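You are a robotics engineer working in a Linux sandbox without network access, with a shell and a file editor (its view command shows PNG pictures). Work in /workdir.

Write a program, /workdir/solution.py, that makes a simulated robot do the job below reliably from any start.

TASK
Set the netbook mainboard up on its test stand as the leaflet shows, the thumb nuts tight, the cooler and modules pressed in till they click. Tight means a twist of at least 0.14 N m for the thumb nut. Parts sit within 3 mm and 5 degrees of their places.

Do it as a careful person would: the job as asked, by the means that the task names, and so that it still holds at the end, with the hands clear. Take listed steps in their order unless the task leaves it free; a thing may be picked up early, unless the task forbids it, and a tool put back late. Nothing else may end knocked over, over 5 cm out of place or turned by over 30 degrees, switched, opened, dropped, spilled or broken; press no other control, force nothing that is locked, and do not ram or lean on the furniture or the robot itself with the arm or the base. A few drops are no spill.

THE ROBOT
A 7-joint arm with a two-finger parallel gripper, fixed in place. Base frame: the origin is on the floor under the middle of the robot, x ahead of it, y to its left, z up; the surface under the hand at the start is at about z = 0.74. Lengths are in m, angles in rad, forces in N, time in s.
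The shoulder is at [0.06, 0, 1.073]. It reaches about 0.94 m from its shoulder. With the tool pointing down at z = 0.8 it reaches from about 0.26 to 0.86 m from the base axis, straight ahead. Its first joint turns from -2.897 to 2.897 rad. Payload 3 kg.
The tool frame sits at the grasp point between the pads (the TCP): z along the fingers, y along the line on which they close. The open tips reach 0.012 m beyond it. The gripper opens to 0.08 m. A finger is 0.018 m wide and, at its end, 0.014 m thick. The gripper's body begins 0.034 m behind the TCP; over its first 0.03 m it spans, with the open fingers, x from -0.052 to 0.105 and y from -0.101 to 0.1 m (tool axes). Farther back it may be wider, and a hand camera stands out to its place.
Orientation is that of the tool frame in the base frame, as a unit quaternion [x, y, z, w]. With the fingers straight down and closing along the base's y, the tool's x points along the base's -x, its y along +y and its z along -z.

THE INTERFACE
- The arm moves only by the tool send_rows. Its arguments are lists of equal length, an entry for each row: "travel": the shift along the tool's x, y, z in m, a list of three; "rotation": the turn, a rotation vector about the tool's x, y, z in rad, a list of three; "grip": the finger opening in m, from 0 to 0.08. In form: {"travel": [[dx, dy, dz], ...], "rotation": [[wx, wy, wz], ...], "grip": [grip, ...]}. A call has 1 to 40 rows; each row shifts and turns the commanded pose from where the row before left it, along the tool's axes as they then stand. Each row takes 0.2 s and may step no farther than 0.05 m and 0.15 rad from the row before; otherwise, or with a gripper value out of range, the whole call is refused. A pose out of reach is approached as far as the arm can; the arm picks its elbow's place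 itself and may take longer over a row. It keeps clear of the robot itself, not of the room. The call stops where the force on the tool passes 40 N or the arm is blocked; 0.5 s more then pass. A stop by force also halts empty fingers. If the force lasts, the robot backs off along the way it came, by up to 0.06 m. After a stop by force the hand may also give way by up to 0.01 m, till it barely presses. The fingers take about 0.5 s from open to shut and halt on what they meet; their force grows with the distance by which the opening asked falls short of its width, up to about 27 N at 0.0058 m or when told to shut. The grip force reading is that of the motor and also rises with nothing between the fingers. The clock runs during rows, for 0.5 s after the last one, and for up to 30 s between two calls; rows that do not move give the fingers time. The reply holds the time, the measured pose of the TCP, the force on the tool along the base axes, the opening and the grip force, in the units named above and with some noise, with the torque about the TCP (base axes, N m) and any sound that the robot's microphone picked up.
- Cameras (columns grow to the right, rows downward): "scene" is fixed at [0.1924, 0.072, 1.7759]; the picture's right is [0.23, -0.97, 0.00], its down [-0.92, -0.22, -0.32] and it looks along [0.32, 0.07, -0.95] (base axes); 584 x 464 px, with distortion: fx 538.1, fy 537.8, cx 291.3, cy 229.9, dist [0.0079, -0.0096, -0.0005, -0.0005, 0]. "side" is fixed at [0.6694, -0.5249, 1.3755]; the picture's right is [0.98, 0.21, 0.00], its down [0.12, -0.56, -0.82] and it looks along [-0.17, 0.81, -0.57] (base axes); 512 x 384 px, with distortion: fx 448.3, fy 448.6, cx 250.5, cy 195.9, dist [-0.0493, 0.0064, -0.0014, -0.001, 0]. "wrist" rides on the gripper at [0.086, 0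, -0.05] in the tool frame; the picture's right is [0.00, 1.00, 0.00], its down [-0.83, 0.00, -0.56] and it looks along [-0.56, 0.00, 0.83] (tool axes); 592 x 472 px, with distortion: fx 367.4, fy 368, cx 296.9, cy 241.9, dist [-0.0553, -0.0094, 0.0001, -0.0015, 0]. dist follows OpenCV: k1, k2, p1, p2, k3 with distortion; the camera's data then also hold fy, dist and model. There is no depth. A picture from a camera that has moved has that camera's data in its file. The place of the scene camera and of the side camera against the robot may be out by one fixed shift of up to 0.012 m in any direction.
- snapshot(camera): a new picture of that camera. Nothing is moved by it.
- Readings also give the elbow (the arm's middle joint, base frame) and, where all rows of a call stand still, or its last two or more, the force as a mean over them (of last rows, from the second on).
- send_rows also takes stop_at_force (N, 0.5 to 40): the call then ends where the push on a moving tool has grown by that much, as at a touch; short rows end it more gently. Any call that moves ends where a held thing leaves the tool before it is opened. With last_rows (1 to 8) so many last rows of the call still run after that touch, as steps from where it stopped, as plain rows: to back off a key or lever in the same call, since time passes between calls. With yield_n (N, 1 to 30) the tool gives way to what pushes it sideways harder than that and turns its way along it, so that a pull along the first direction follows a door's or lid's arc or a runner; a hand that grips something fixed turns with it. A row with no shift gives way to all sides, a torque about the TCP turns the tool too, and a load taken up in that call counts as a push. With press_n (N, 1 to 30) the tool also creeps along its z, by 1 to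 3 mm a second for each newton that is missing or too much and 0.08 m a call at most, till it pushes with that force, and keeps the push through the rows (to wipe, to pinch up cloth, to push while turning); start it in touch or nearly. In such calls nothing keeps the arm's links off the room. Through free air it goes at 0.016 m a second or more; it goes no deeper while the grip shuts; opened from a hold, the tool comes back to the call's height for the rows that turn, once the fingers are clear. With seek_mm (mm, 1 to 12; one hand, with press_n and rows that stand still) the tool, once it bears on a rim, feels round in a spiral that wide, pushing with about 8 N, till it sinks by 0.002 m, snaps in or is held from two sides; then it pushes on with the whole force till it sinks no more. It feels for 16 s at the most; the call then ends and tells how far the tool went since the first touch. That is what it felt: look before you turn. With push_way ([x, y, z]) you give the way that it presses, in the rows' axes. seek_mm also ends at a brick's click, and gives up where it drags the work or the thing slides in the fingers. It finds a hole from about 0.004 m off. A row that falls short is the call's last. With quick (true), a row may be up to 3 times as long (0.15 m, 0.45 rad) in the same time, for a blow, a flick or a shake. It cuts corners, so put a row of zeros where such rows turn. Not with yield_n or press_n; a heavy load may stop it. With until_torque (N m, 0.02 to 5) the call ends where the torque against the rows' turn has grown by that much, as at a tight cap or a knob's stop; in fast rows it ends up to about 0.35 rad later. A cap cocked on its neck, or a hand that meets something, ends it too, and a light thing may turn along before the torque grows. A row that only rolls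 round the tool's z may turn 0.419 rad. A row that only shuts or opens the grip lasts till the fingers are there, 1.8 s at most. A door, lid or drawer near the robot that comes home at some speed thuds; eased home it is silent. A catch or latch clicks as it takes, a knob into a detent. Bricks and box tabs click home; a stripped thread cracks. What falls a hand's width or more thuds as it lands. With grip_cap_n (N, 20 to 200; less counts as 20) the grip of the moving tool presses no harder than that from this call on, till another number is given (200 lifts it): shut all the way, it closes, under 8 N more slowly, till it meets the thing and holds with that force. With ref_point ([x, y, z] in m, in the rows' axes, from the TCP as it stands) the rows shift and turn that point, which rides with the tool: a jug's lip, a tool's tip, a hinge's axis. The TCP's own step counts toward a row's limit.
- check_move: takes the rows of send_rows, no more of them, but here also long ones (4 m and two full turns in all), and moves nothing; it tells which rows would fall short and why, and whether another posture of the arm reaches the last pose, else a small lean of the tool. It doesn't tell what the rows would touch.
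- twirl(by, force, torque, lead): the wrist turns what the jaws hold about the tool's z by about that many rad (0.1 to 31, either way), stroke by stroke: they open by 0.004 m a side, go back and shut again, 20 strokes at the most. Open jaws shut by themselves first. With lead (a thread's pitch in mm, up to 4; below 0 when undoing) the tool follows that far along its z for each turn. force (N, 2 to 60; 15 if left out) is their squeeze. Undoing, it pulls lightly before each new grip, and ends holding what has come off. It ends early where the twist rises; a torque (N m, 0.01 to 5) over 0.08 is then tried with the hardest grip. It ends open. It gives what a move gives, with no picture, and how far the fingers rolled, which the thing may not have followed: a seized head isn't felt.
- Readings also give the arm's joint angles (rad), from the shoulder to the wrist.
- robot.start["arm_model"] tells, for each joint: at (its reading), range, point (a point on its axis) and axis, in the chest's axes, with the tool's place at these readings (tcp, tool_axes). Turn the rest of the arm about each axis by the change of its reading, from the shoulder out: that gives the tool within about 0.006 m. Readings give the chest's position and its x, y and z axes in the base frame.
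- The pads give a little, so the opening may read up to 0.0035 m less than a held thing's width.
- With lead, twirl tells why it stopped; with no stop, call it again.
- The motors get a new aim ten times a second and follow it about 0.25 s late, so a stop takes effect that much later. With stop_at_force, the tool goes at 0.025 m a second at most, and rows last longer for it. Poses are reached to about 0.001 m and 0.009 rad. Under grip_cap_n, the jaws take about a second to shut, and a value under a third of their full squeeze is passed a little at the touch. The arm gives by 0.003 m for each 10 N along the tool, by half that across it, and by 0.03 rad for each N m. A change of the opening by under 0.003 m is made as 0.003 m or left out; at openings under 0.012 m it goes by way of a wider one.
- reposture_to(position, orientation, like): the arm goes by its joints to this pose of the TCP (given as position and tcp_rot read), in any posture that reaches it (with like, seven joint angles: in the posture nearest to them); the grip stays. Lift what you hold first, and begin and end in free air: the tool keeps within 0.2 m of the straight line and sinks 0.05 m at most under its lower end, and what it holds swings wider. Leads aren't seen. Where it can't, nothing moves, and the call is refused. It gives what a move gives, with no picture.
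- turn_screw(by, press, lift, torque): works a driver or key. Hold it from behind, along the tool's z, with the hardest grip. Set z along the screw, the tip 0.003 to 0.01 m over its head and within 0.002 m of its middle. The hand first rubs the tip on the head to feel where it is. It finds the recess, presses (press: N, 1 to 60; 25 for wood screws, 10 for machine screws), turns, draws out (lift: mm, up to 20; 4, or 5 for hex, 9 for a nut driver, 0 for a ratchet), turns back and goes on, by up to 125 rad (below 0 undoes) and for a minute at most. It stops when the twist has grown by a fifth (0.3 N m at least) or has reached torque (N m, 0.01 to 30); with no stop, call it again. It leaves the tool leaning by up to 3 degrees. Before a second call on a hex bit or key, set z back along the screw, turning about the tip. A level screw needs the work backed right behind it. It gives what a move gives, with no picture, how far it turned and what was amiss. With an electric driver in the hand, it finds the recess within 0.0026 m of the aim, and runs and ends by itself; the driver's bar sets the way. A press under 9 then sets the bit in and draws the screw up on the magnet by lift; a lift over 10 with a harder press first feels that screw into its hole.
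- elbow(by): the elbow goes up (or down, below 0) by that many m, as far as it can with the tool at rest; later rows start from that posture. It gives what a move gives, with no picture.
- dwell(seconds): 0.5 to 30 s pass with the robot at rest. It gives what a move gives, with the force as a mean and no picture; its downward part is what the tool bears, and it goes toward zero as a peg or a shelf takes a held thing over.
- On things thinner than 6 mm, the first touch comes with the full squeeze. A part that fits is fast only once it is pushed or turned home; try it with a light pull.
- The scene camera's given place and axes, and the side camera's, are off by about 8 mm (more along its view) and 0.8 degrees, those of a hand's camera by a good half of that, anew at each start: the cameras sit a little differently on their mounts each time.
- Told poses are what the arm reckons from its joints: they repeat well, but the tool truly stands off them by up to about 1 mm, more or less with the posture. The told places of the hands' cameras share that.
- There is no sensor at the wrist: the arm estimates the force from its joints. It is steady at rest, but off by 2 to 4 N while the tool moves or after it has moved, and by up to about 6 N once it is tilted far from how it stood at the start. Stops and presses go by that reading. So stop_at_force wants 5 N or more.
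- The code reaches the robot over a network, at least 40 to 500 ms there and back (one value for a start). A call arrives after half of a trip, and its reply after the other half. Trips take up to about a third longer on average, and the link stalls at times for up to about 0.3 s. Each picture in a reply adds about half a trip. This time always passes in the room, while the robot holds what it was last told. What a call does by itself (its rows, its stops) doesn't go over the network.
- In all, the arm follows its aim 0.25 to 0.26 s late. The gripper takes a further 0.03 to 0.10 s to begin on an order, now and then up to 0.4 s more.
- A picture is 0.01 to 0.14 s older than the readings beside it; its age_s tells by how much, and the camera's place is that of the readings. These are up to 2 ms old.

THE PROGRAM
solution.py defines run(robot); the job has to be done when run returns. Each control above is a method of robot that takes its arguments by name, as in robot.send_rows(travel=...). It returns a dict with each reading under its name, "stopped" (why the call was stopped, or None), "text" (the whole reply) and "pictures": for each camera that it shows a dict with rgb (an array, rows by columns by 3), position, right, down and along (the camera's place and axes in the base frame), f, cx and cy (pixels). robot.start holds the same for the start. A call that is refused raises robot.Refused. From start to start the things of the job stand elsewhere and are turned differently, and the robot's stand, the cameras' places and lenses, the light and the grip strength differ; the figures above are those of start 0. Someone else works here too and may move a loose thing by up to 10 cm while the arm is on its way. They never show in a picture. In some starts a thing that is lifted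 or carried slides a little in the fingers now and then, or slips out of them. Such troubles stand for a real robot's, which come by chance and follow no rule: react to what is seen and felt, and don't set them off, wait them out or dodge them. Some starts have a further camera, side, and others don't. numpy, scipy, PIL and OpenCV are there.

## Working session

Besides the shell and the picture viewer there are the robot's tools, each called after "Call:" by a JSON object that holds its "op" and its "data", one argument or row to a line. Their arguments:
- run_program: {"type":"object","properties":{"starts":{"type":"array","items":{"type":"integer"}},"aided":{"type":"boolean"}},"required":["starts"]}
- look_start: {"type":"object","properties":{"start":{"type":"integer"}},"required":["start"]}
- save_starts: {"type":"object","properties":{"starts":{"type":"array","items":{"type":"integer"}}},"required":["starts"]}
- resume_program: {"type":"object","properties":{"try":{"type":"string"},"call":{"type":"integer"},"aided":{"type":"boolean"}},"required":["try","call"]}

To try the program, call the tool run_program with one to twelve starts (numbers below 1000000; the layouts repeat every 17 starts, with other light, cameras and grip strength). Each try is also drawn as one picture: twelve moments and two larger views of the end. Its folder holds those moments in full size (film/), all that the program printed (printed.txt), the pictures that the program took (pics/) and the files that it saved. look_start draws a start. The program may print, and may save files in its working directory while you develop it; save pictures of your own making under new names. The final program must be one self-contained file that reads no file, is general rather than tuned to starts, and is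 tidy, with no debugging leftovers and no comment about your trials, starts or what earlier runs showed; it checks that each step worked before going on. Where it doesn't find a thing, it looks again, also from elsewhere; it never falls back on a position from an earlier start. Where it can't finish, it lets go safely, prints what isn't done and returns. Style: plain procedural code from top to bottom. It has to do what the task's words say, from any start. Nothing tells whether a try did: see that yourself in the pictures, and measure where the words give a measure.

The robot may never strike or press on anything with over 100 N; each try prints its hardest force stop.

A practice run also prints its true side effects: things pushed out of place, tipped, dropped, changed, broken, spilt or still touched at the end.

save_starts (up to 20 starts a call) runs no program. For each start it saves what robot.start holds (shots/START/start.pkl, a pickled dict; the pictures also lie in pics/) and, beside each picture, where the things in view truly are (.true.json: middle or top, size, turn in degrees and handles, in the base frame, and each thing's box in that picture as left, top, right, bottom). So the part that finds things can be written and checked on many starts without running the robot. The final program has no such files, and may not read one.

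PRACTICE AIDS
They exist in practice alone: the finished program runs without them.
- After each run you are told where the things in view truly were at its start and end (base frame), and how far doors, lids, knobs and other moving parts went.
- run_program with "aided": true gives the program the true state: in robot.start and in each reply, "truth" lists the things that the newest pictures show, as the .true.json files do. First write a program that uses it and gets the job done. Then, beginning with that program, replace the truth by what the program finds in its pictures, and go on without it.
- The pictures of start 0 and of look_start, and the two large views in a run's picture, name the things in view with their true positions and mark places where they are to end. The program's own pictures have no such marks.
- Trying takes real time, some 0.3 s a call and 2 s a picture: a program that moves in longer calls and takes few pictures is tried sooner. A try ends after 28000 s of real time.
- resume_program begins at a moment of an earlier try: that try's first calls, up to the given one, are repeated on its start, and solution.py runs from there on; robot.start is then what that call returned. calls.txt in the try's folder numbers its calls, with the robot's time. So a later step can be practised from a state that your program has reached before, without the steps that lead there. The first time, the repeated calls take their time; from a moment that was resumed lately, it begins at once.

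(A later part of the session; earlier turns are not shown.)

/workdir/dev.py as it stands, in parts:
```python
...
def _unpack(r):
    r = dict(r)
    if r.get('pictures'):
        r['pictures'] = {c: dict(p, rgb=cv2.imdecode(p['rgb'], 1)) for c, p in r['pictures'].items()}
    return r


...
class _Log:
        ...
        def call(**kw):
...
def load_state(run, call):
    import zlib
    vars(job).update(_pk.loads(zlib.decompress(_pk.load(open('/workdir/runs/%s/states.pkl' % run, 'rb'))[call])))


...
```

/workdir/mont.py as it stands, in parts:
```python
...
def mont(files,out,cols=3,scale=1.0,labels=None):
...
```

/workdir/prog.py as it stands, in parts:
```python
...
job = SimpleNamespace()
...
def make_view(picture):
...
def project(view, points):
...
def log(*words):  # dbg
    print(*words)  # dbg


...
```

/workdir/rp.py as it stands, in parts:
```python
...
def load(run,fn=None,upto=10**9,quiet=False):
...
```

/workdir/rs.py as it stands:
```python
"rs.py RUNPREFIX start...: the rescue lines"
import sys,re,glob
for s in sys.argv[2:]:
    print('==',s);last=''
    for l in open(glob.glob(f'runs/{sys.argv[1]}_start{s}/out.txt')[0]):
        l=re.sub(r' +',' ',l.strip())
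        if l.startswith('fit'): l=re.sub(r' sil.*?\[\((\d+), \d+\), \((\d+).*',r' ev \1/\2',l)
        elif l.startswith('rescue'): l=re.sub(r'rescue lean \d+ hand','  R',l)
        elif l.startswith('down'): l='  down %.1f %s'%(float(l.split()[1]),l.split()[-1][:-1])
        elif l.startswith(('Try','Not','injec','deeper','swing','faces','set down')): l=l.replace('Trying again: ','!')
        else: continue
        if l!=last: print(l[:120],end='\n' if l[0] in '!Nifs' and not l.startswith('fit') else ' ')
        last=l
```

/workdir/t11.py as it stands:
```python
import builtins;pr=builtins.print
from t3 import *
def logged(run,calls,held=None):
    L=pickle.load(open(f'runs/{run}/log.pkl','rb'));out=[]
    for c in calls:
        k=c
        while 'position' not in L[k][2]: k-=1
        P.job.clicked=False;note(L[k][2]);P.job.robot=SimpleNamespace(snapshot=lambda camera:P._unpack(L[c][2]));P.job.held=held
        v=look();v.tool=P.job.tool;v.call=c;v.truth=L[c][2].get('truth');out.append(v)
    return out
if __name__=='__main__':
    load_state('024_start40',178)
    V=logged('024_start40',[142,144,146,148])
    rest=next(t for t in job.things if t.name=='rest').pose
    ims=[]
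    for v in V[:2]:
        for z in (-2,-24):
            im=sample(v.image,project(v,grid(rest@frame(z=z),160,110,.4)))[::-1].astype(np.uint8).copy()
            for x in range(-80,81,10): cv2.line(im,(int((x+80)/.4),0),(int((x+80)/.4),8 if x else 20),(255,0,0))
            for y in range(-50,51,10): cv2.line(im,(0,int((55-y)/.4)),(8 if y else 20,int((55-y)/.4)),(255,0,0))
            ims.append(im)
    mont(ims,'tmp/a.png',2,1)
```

```bash
cd /workdir && python3 rs.py 032 89 91 94 97 | sed -E 's/fit \[[^]]*\] lean [0-9]+ fit 0.(0|1|2[0-5])[0-9]* [^f!R]*//g' | awk '!seen[substr($0,1,22)]++' | cut -c1-230; cat > pm.py <<'E'
"pm.py RUN:call[:x,y,z] ...: a crop around a point (or whole picture) from the nearest snapshot -> tmp/a.png"
from t11 import *
import sys,glob
ims=[];labs=[];C={}
for a in sys.argv[2:]:
    s,c,*p=a.split(':');run=glob.glob(f'runs/{sys.argv[1]}_start{s}')[0][5:];c=int(c)
    if run not in C: C={run:pickle.load(open(f'runs/{run}/log.pkl','rb'))};load_state(run,sorted(pickle.load(open(f'runs/{run}/states.pkl','rb')))[0])
    L=C[run]
    while L[c][0]!='snapshot': c-=1
    v=make_view(P._unpack(L[c][2])['pictures']['wrist']);v.pose=v.told@job.eye;im=v.image
    if p:
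        q=np.array(eval(p[0]),float);u=project(v,q);r=int(75*v.focal[0]/norm(v.pose[:3,3]-q))
        im=cv2.getRectSubPix(im,(2*r,2*r),tuple(map(float,u)))
    im=cv2.resize(im,(340,340 if p else 272),interpolation=cv2.INTER_AREA if im.shape[1]>340 else cv2.INTER_CUBIC)
    ims.append((255*(np.clip(im,0,255)/255)**.7).astype(np.uint8)[...,::-1]);labs.append(f'{s}:{c}')
mont(ims,'tmp/a.png',4,1,labs)
E
```

```text
== 89
injected drop fault display 718
!the fault display slipped out of the fingers.
fit [553.7 160.5 751.3] lean 90 fit 0.58 ev 174/174   R [ 0.1 -0.1 0. 0.4] [ 6. -0. 10.1] [-1. 0. 0.] 27 value -0.37 call 737   down 22.2 1.5 deeper 0.56 [-0.8 0.1 -0.3] [-1.1, -1.3, 4.2] call 744 swing 0.40 [ 24. -54. -2.] [0.2 0
set down tilt 0.00 [454.3 147. 772.4] 2.9 [0.5, 1.8, 0.8]
faces [37, 35, 42, 46] [ 7.2 0. -27.8] pitch -2.70 call 755
swing -0.58 [-78. 0. -2.] [-2.4 0.4 22. ] -2.70 call 757
set down tilt -0.85 [476.3 74.5 762. ] -4.8 [0.5, -1.9, -1.4]
fit [469.1 73. 741.4] lean 91 fit 0.53 ev 212/212   R [ 0. -0. 0. 3.1] [-8. 0. 11.6] [1. 0. 0.] 32 value -0.28 call 774   down 12.3 1.0 deeper 0.48 [ 0.2 0.2 19.3] [0.4, -0.6, -0.6] call 783 !the fingers missed the fault display.
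fit [450.5 424.8 762.4] lean 90 fit 0.31 ev 52/47   R [ 0.1 -0.1 0. 0. ] [ 8. -0. 11.7] [-0. -0. -1.] 39.0 value -2.33 call 811   down 34.7 1.0 !the fingers missed the fault display.
fit [446.2 445.9 753.6] lean 124 fit 0.46 ev 167/130 !there is no room to grasp the fault display.
fit [445.7 445.9 753.4] lean 128 fit 0.42 ev 142/121 !there is no room to grasp the fault display.
fit [446.4 446.1 754.1] lean 123 fit 0.50 ev 180/120 !there is no room to grasp the fault display.
Not finished (test goes on): the fault display would not go on
injected drop boot stick 895
!the boot stick slipped out of the fingers.
fit [530.3 239.5 762.6] lean 0 fit 0.38 ev 77/77 == 91
!the board slipped out of the fingers.
fit [475.8 442.4 767.1] lean 15 fit 0.47 ev 842/566 set down tilt -0.10 [549.2 108.3 757.6] -0.1 [-1.0, -0.9, 2.3]
!the nut slipped out of the fingers.
fit [609.6 235.4 748.3] lean 178 fit 0.46 ev 147/146   R [-0.4 0.3 0. 3.6] [ 4. -0. 7.5] [-1. -0.3 0. ] 29.6 value 0.78 call 421   down 15.7 2.6 set down tilt -0.85 [527.4 115.5 754.8] -1.3 [-2.0, 1.2, 2.3]
fit [520.6 110.4 750.8] lean 91 fit 0.38 ev 65/64   R [ 0.1 -0.3 0. 0. ] [-0. -0. 5.2] [-0. -1. 0.] 29.6 value 0.51 call 446   down 14.4 3.1 set down tilt -0.85 [523.8 116.3 754.8] -1.3 [-3.9, 1.1, 2.0]
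fit [524.4 116.3 747.8] lean 1 fit 0.51 ev 129/127 !the nut slipped out of the fingers.
fit [539.1 163.8 747.3] lean 1 fit 0.45 ev 109/108 set down tilt -0.70 [581.7 75.7 759.9] -0.4 [-2.5, 0.1, 0.9]
injected drop heat sink 730
!the heat sink slipped out of the fingers.
fit [658.3 38.3 751.8] lean 0 fit 0.67 ev 1325/1325 injected drop memory module 819
!the memory module slipped out of the fingers.
fit [660.9 248.8 747.4] lean 92 fit 0.53 ev 413/411   R [-0. -0. 0. 2.] [ 0. -0. 6.5] [0. 0. 1.] 40.0 value -1.45 call 844   down 12.9 2.0 set down tilt 0.17 [510.3 185.8 754. ] -0.8 [-0.6, -0.4, 3.2]
fit [509.9 186.9 742.5] lean 94 fit 0.58 ev 484/483   R [-0. 0. 0. -0.] [-8. -0. 10.7] [-1. 0. 0.] 77.6 value -0.18 call 868   down 11.3 2.6 deeper 0.41 [-0.1 -0.1 19.2] [-1.4, 0.6, 2.6] call 875 !the fingers missed the memory mod
fit [543.5 446.7 776.6] lean 113 fit 0.54 ev 456/240   R [-0. 0. 0. 0.2] [ 0. -0. 7.6] [-1. 0. 0.] 77.6 value -0.75 call 901   down 39.7 2.7 !the fingers missed the memory module.
fit [541.6 443.3 774.4] lean 137 fit 0.45 ev 322/257 !there is no room to grasp the memory module.
fit [541.4 442.1 775.4] lean 147 fit 0.35 ev 194/168 !there is no room to grasp the memory module.
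fit [541.2 442.2 775.9] lean 147 fit 0.33 ev 179/146 !there is no room to grasp the memory module.
!there is no room to grasp the memory module.
fit [543. 444.9 772.6] lean 147 fit 0.33 ev 172/172 !there is no room to grasp the memory module.
fit [541.3 443.2 773.6] lean 137 fit 0.46 ev 323/265 !there is no room to grasp the memory module.
fit [541.6 443.1 773.8] lean 137 fit 0.46 ev 325/154 !there is no room to grasp the memory module.
fit [542.4 444.8 773.3] lean 147 fit 0.35 ev 181/168 !there is no room to grasp the memory module.
fit [541.1 442.7 776.8] lean 147 fit 0.34 ev 189/157 !there is no room to grasp the memory module.
injected drop radio card 1206
!the radio card slipped out of the fingers.
fit [651.3 229.6 743.2] lean 91 fit 0.46 ev 129/129   R [ 0. 0. -0. -1.] [-6. -0. 9.7] [-0. -0. -1.] 40.0 value -1.76 call 1231   down 11.7 2.6 !the radio card slipped out of the fingers.
fit [630.2 224.7 743. ] lean 91 fit 0.47 ev 131/131   R [-0. -0. 0. 2.] [-6. 0. 9.8] [0. 0. 1.] 40.0 value -1.78 call 1259   down 11.6 3.5 set down tilt 0.00 [525. 197.4 752.9] -0.7 [-1.0, 0.5, 2.9]
fit [522.4 203.3 742.5] lean 90 fit 0.46 ev 126/126   R [-0. 0. 0. -0.] [-6. 0. 9.5] [-1. 0. 0.] 32 value -0.06 call 1279   down 12.3 2.3 deeper 0.73 [0.3 0. 1. ] [-2.1, 0.1, 3.5] call 1288 swing 0.28 [78. -0. -2.] [ 0.3 -0. 5. ] 
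set down tilt -0.00 [525.2 196.5 772.2] 4.9 [-0.3, 0.9, 3.3]
faces [47, 28, 28, 36] [-5. -0.4 4.7] pitch 0.51 call 1301
swing 0.39 [78. -0. -2.] [ 5.5 0.1 12.4] 0.51 call 1303
faces [73, 33, 35, 43] [-0.2 -0.3 1.4] pitch 0.09 call 1312
fit [712.9 158.5 751.3] lean 83 fit 0.28 ev 75/67   R [-0. 0. 0. 0.7] [-8. 0. 11.5] [0. 0. 1.] 44.0 value -2.06 call 1386   down 22.5 2.8 !the fingers missed the fault display.
fit [635.9 170.5 752.8] lean 90 fit 0.50 ev 140/140   R [ 0.1 -0.1 0. 0.6] [ 6. -0. 9.6] [-1. 0. 0.] 32 value -0.31 call 1415   down 23.1 2.1 deeper 0.71 [ 1. -0.7 0.7] [-4.2, 1.3, 6.5] call 1424 swing 0.40 [78. -0. -2.] [0.6 0. 5
set down tilt 0.00 [521.7 197.1 759.7] -10.2 [-1.5, 1.1, 1.8]
faces [22, 9, 18, 23] [ 6.4 0.7 -43.1] pitch -2.86 call 1435
swing -1.25 [ 24. -54. -2.] [0.6 0.2 7.6] -2.86 call 1437
set down tilt -0.85 [521.7 197.3 761.6] 5.5 [-3.1, 2.9, 1.8]
fit [760.2 22. 749.2] lean 92 fit 0.27 ev 69/67   R [-0. -0. 0. 2.3] [0. 0. 4.8] [-0. -0. -1.] 44.0 value -1.16 call 1499   down 13.0 2.9 !the fingers missed the fault display.
fit [658.8 112.7 758.6] lean 88 fit 0.32 ev 53/52   R [-0. 0. 0. 0.7] [-2. -0. 5.3] [-0. -0. -1.] 44.0 value -1.86 call 1530   down 22.2 1.7 !the fingers missed the fault display.
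fit [683.1 110.5 746.6] lean 88 fit 0.27 ev 62/61 !there is no room to grasp the fault display.
== 94
fit [744. 339.1 747.1] lean 178 fit 0.44 ev 144/143   R [-0.1 0. 0. 0.8] [0. 0. 7.4] [-0.3 -1. 0. ] 29.6 value 0.16 call 186   down 14.0 0.7 set down tilt 0.55 [542.5 177.2 758.4] -0.4 [1.7, -0.8, 0.1]
fit [530.7 171.8 746.8] lean 177 fit 0.47 ev 154/153   R [-0.2 0.5 0. 3.1] [ 4. -0. 8.4] [-0.9 0.5 0. ] 29.6 value 0.78 call 209   down 15.1 0.2 set down tilt -0.85 [499. 170.7 754.7] -0.8 [1.4, -1.6, 0.9]
fit [494. 163.5 749.7] lean 89 fit 0.41 ev 77/76   R [ 0.1 -0.3 0. 0. ] [-0. 0. 5.6] [-0. -1. 0.] 29.6 value 0.50 call 234   down 13.6 0.9 set down tilt -0.85 [496.6 156. 754.7] -0.8 [1.9, -1.7, 1.0]
fit [496.1 156.3 746.5] lean 0 fit 0.51 ev 132/130 set down tilt -0.70 [688.3 19.7 760.3] 0.5 [1.2, -0.6, 0.5]
fit [636.3 117.8 768.4] lean 2 fit 0.46 ev 126/122 injected drop drive card 857
!the drive card slipped out of the fingers.
fit [550. 287.6 756.6] lean 89 fit 0.31 ev 71/71   R [ 0. -0. 0. 3.4] [ 0. -0. 4.5] [-0. -0. -1.] 47.0 value -1.75 call 878   down 20.9 -0.4 !the fingers missed the drive card.
fit [665.4 229.8 741.8] lean 92 fit 0.53 ev 166/165   R [-0. -0. 0. 2.1] [-8. 0. 10.4] [0. 0. 1.] 52.0 value -1.83 call 930   down 11.4 -1.8 set down tilt -0.04 [558.5 150. 752.5] -0.7 [-0.7, -1.2, -0.1]
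fit [556. 156.6 742.1] lean 91 fit 0.54 ev 167/167   R [-0. 0. 0. -0.] [-6. 0. 9.4] [-1. 0. 0.] 32 value -0.07 call 952   down 11.8 0.3 !the drive card slipped out of the fingers.
fit [552.6 179.7 742. ] lean 91 fit 0.53 ev 172/172   R [-0. 0. 0. 0.] [-6. -0. 9.5] [-1. 0. 0.] 32 value -0.08 call 978   down 11.5 -0.2 deeper 0.60 [0.3 0. 0.1] [-0.4, -0.7, -0.9] call 985 swing 0.40 [-24. -54. -2.] [-0.6 -0. 5.
set down tilt 0.00 [465.9 246. 779. ] 2.9 [0.0, -1.8, -0.8]
faces [98, 40, 63, 70] [0.3 0.5 2.9] pitch 0.15 call 996
fit [708.7 180.7 773. ] lean 1 fit 0.35 ev 68/68 injected drop clock battery 1178
!the clock battery slipped out of the fingers.
fit [693.4 144.2 761.9] lean 34 fit 0.47 ev 95/95   R [-0.4 0.4 0. 3.7] [-0. 0. 3.] [-1. 0. 0.] 30.5 value 0.46 call 1201   down 26.2 -1.3 set down tilt 0.00 [652.4 54.2 761.8] 0.7 [0.4, -1.2, 0.1]
faces [21, 21, 9, 9] [ 0.8 -0.1 0.7] pitch -0.07 call 1210
fit [556.6 385.5 778.4] lean 25 fit 0.29 ev 42/42 !there is no room to grasp the clock battery.
fit [557.6 383.8 785.8] lean 169 fit 0.30 ev 45/45 !there is no room to grasp the clock battery.
fit [555.9 386.2 779.1] lean 40 fit 0.31 ev 47/47 !there is no room to grasp the clock battery.
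fit [557.6 384.5 778. ] lean 5 fit 0.27 ev 37/37 !there is no room to grasp the clock battery.
== 97
set down tilt 0.50 [628.8 171. 759.7] -0.3 [1.1, -1.3, -1.0]
set down tilt -0.50 [673.4 113.9 760. ] 0.7 [0.6, -0.2, 1.4]
!the nut is not home.
fit [565.6 413. 750.4] lean 89 fit 0.34 ev 73/72   R [-0.2 -0.4 0. -1.2] [-0. -0. 6.4] [ 1. -0. 0.] 29.6 value 0.68 call 561   down 14.9 1.1 set down tilt -0.85 [453. 317.4 755.3] -0.8 [-1.5, -1.1, 1.1]
fit [451.3 316.2 747.2] lean 1 fit 0.54 ev 140/139 !the nut slipped out of the fingers.
fit [476.9 325. 747.3] lean 2 fit 0.54 ev 141/141 injected drop memory module 790
fit [731. 281.6 760.2] lean 91 fit 0.58 ev 475/352   R [-0. -0. 0. 2.2] [-8. 0. 2.] [0. 0. 1.] 35.0 value -1.92 call 815   down 21.5 -0.3 set down tilt -0.59 [607.7 158.5 755.7] -0.7 [-0.4, -0.9, -0.3]
fit [612.2 160.4 741.8] lean 89 fit 0.57 ev 478/477   R [ 0. 0. -0. -1.6] [-8. 0. 10.9] [-1. 0. 0.] 77.6 value -0.19 call 841   down 12.1 0.6 deeper 0.46 [ 0.3 -0.1 -0.3] [-1.2, 0.3, 0.1] call 852 swing 0.25 [ 0. -54. -2.] [0.3 0.
set down tilt 0.00 [542.6 222.3 774.3] 5.3 [-1.3, 0.0, 1.7]
faces [156, 135, 126, 119] [-3.2 0.3 4. ] pitch 0.45 call 863
swing 0.39 [ 0. -54. -2.] [ 6.3 0.3 12.8] 0.45 call 865
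faces [189, 175, 108, 95] [-2. -0.3 0.4] pitch 0.17 call 872
fit [777. 220.8 766.5] lean 38 fit 0.45 ev 104/100   R [ 0.3 -0.3 0. 0.4] [0. 0. 3.] [-1. 0. 0.] 27 value 0.79 call 970   down 36.2 0.0 set down tilt -0.24 [665.1 116.2 774.1] -0.4 [-0.8, -1.0, 0.8]
faces [115, 59, 68, 82] [ 0.1 0.2 -0.3] pitch 0.19 call 979
fit [732.9 256.7 743.2] lean 90 fit 0.51 ev 148/148   R [-0. -0. 0. 2.] [-6. 0. 9.6] [0. 0. 1.] 40.0 value -1.73 call 1035   down 11.9 2.2 set down tilt -0.04 [649.2 143. 753.7] -0.2 [-0.6, -0.2, -0.2]
fit [647.7 148.4 742.6] lean 91 fit 0.51 ev 143/143   R [-0. 0. 0. -0.] [-6. 0. 9.4] [-1. 0. 0.] 32 value -0.05 call 1059   down 12.1 0.5 deeper 0.69 [-0.8 0.3 -0.2] [-0.6, 0.8, -0.5] call 1070 swing 0.40 [-78. 0. -2.] [-0. 0. 5.9
set down tilt -0.00 [471.4 334.4 768.2] 0.1 [-0.8, -0.1, 0.2]
faces [51, 34, 36, 37] [-8. 0. -0.4] pitch 0.51 call 1083
swing 0.40 [-78. 0. -2.] [2.3 0.1 8.2] 0.51 call 1085
set down tilt 0.00 [471.9 332.8 769.7] -0.8 [-0.4, -1.6, -0.6]
faces [61, 35, 38, 40] [-3.9 -0.1 -0.6] pitch 0.24 call 1094
injected drop clock battery 1192
fit [722.2 239.6 750.5] lean 69 fit 0.41 ev 70/70 !there is no room to grasp the clock battery.
fit [722.1 239.5 751.1] lean 69 fit 0.40 ev 67/67 !there is no room to grasp the clock battery.
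fit [722.3 239.5 750.6] lean 69 fit 0.41 ev 70/70 !there is no room to grasp the clock battery.
fit [722.2 239.8 750.3] lean 69 fit 0.42 ev 72/72 !there is no room to grasp the clock battery.
fit [722.3 239.5 750.7] lean 68 fit 0.41 ev 70/70 !there is no room to grasp the clock battery.
```

```bash
cd /workdir && cat show.py | head -20; python3 show.py 032_start85 688 697 | cut -c1-210; python3 show.py 032_start91 872 878 | cut -c1-210;  python3 show.py 032_start89 780 785 | cut -c1-210
```

```text
import pickle,sys,numpy as np
L=pickle.load(open(f'runs/{sys.argv[1]}/log.pkl','rb'))
a,b=int(sys.argv[2]),int(sys.argv[3])
for i,(n,kw,r) in enumerate(L):
    if i<a or i>b: continue
    if n=='snapshot': print(i,n); continue
    print(i,n[:5],len(kw.get('travel',[])),*[f'{k[:4]}={v}' for k,v in kw.items() if k not in('travel','rotation','grip')],r['t'],(np.array(r['position'])*1e3).round(1),'g%.1f'%(r['finger_gap']*1e3),r['finger_force'],r['ft_force'],r['ft_torque'] if len(sys.argv)>4 else '',(r['stopped'] or '')[:60],r.get('heard') or '')
688 send_ 12 stop=8 1798.1 [718.4  82.  752.2] g80.2 0.0 [1.3, -1.0, 1.5]   
689 send_ 1 1799.7 [719.1  82.  752.3] g66.9 18.3 [1.6, 0.3, 1.1]   
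690 send_ 5 1801.6 [719.   82.3 762.7] g66.9 18.6 [2.0, 0.4, -1.0]   
691 send_ 29 1808.5 [467.  375.5 819.7] g66.9 18.9 [0.3, 0.1, 1.2]   
692 send_ 21 stop=6 1811.9 [467.9 376.5 807.1] g66.9 18.5 [-0.3, -0.9, 1.1]  stopped in row 12: the force on the tool changed by as much  
693 send_ 1 1813.2 [467.7 375.8 807.1] g73.7 0.1 [1.7, 0.0, 2.5]   
694 send_ 13 stop=8 1814.8 [467.7 375.9 807. ] g73.7 0.0 [-0.9, 0.6, 1.4]  stopped in row 3: the force on the tool changed by as much a 
695 send_ 1 1816.2 [467.8 375.9 807.1] g63.5 0.1 [-0.2, 0.9, 0.0]   
696 send_ 4 1818.2 [467.3 375.7 833.5] g63.5 0.0 [2.4, 0.5, 1.3]   
697 send_ 1 1819.4 [467.4 375.6 833.2] g63.5 0.1 [2.4, 0.7, 1.4]   
872 send_ 5 1924.3 [497.  182.  762.5] g66.7 19.1 [-0.5, 0.3, -0.9]   
873 send_ 21 1929.1 [536.9 447.5 819.9] g66.7 18.6 [-1.0, 0.4, 1.0]   
874 send_ 21 stop=6 1932.0 [537.5 447.4 807.7] g66.7 18.5 [-1.4, 0.6, 2.6]  stopped in row 12: the force on the tool changed by as much  
875 send_ 1 1933.3 [537.5 447.4 807.7] g73.6 0.4 [-1.1, 0.8, 1.7]   
876 send_ 13 stop=8 1934.4 [537.7 447.6 807.6] g73.6 0.1 [-1.2, 0.2, 2.4]  stopped in row 3: the force on the tool changed by as much a 
877 send_ 1 1935.2 [537.9 447.4 807.9] g63.7 0.3 [-0.3, 0.7, 1.9]   
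878 send_ 4 1936.5 [537.6 447.4 833.9] g63.7 0.0 [-1.1, 1.7, -0.2]   
780 elbow 0 by=0.3 1647.8 [448.4 410.6 827.5] g21.0 20.5 [1.3, -0.2, -0.8]   
781 send_ 1 1648.6 [449.6 410.2 827.2] g21.0 20.0 [-0.7, -0.2, -0.8]   
782 send_ 26 stop=6 1652.2 [449.2 410.3 807.5] g21.0 20.5 [0.4, -0.6, -0.6]  stopped in row 15: the force on the tool changed by as much  
783 send_ 1 1653.2 [449.1 410.3 807.5] g27.0 0.0 [0.3, -0.8, -0.6]   
784 send_ 14 stop=8 1654.5 [449.1 410.5 807.1] g27.0 0.0 [1.7, -0.6, -1.4]  stopped in row 3: the force on the tool changed by as much a 
785 send_ 1 1655.5 [449.  410.4 807.2] g18.1 0.1 [1.3, -0.7, -0.5]   
```

```bash
cd /workdir
python3 pm.py 032 86:913 86:892:648,132,750 89:755 89:736:553,160,751 91:1435 91:1414:636,170,752 91:1301 86:776
```

```text
(no output)
```

View /workdir/tmp/a.png

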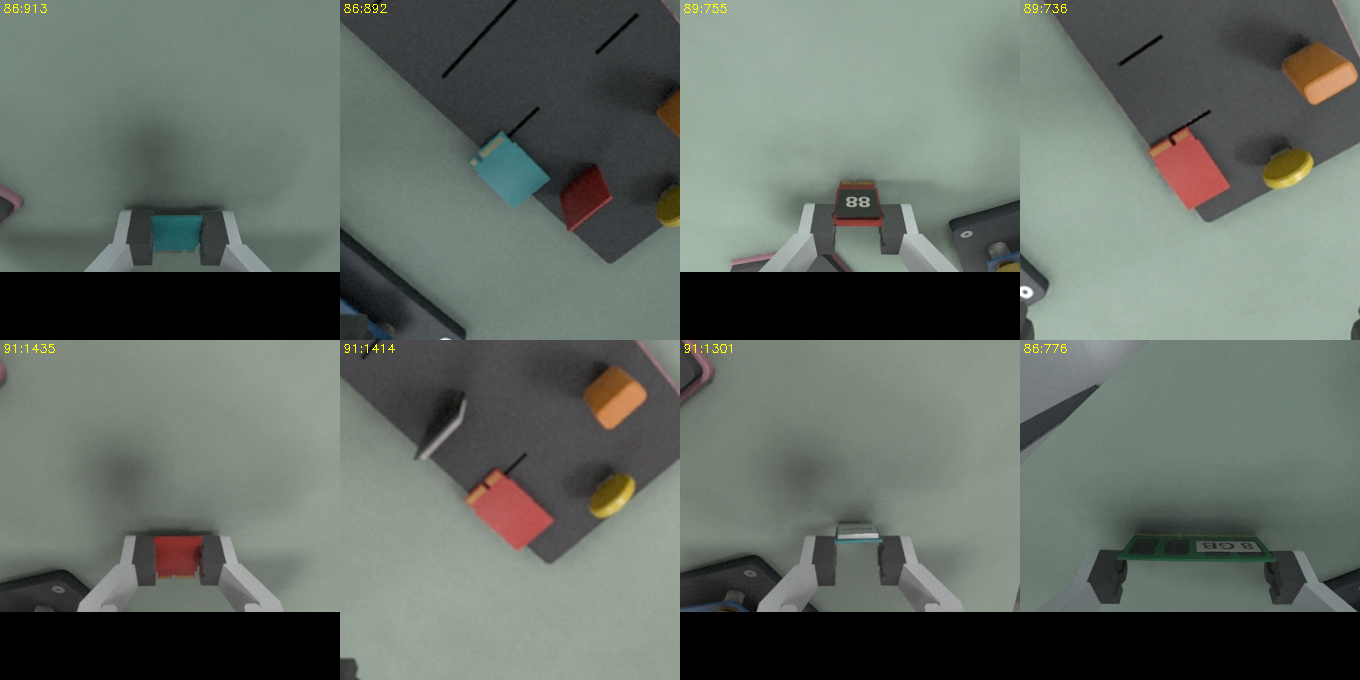

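```bash
cd /workdir && ls && wc -l src/*
```

```text
__pycache__
ba1.pkl
ba1.py
base.py
build
dev.py
devprog.py
ed.py
exp.py
geo.py
ik.py
lay.py
m1.py
m2.py
m3.py
m4.py
mont.py
pics
pm.py
prog.py
pv.py
rep.py
rp.py
rs.py
runs
shots
show.py
sl.py
sm.py
solution.py
src
src_old4
src_old6
src_old7
src_old8
src_old9
st.py
start0
t1.py
t10.py
t11.py
t12.py
t13.py
t14.py
t15.py
t16.py
t17.py
t18.py
t19.py
t2.py
t20.py
t21.py
t22.py
t23.py
t24.py
t25.py
t25b.py
t26.py
t27.py
t28.py
t29.py
t3.py
t30.py
t31.py
t32.py
t33.py
t4.py
t5.py
t6.py
t7.py
t8.py
t9.py
tmp
tr.py
vis.py
  136 src/a_base.py
   96 src/a_shapes.py
  177 src/b_arm.py
  208 src/c_see.py
   95 src/d_stand.py
  118 src/e_survey.py
  260 src/f_handle.py
  285 src/f_lost.py
  244 src/g_steps.py
   27 src/z_run.py
 1646 total
```

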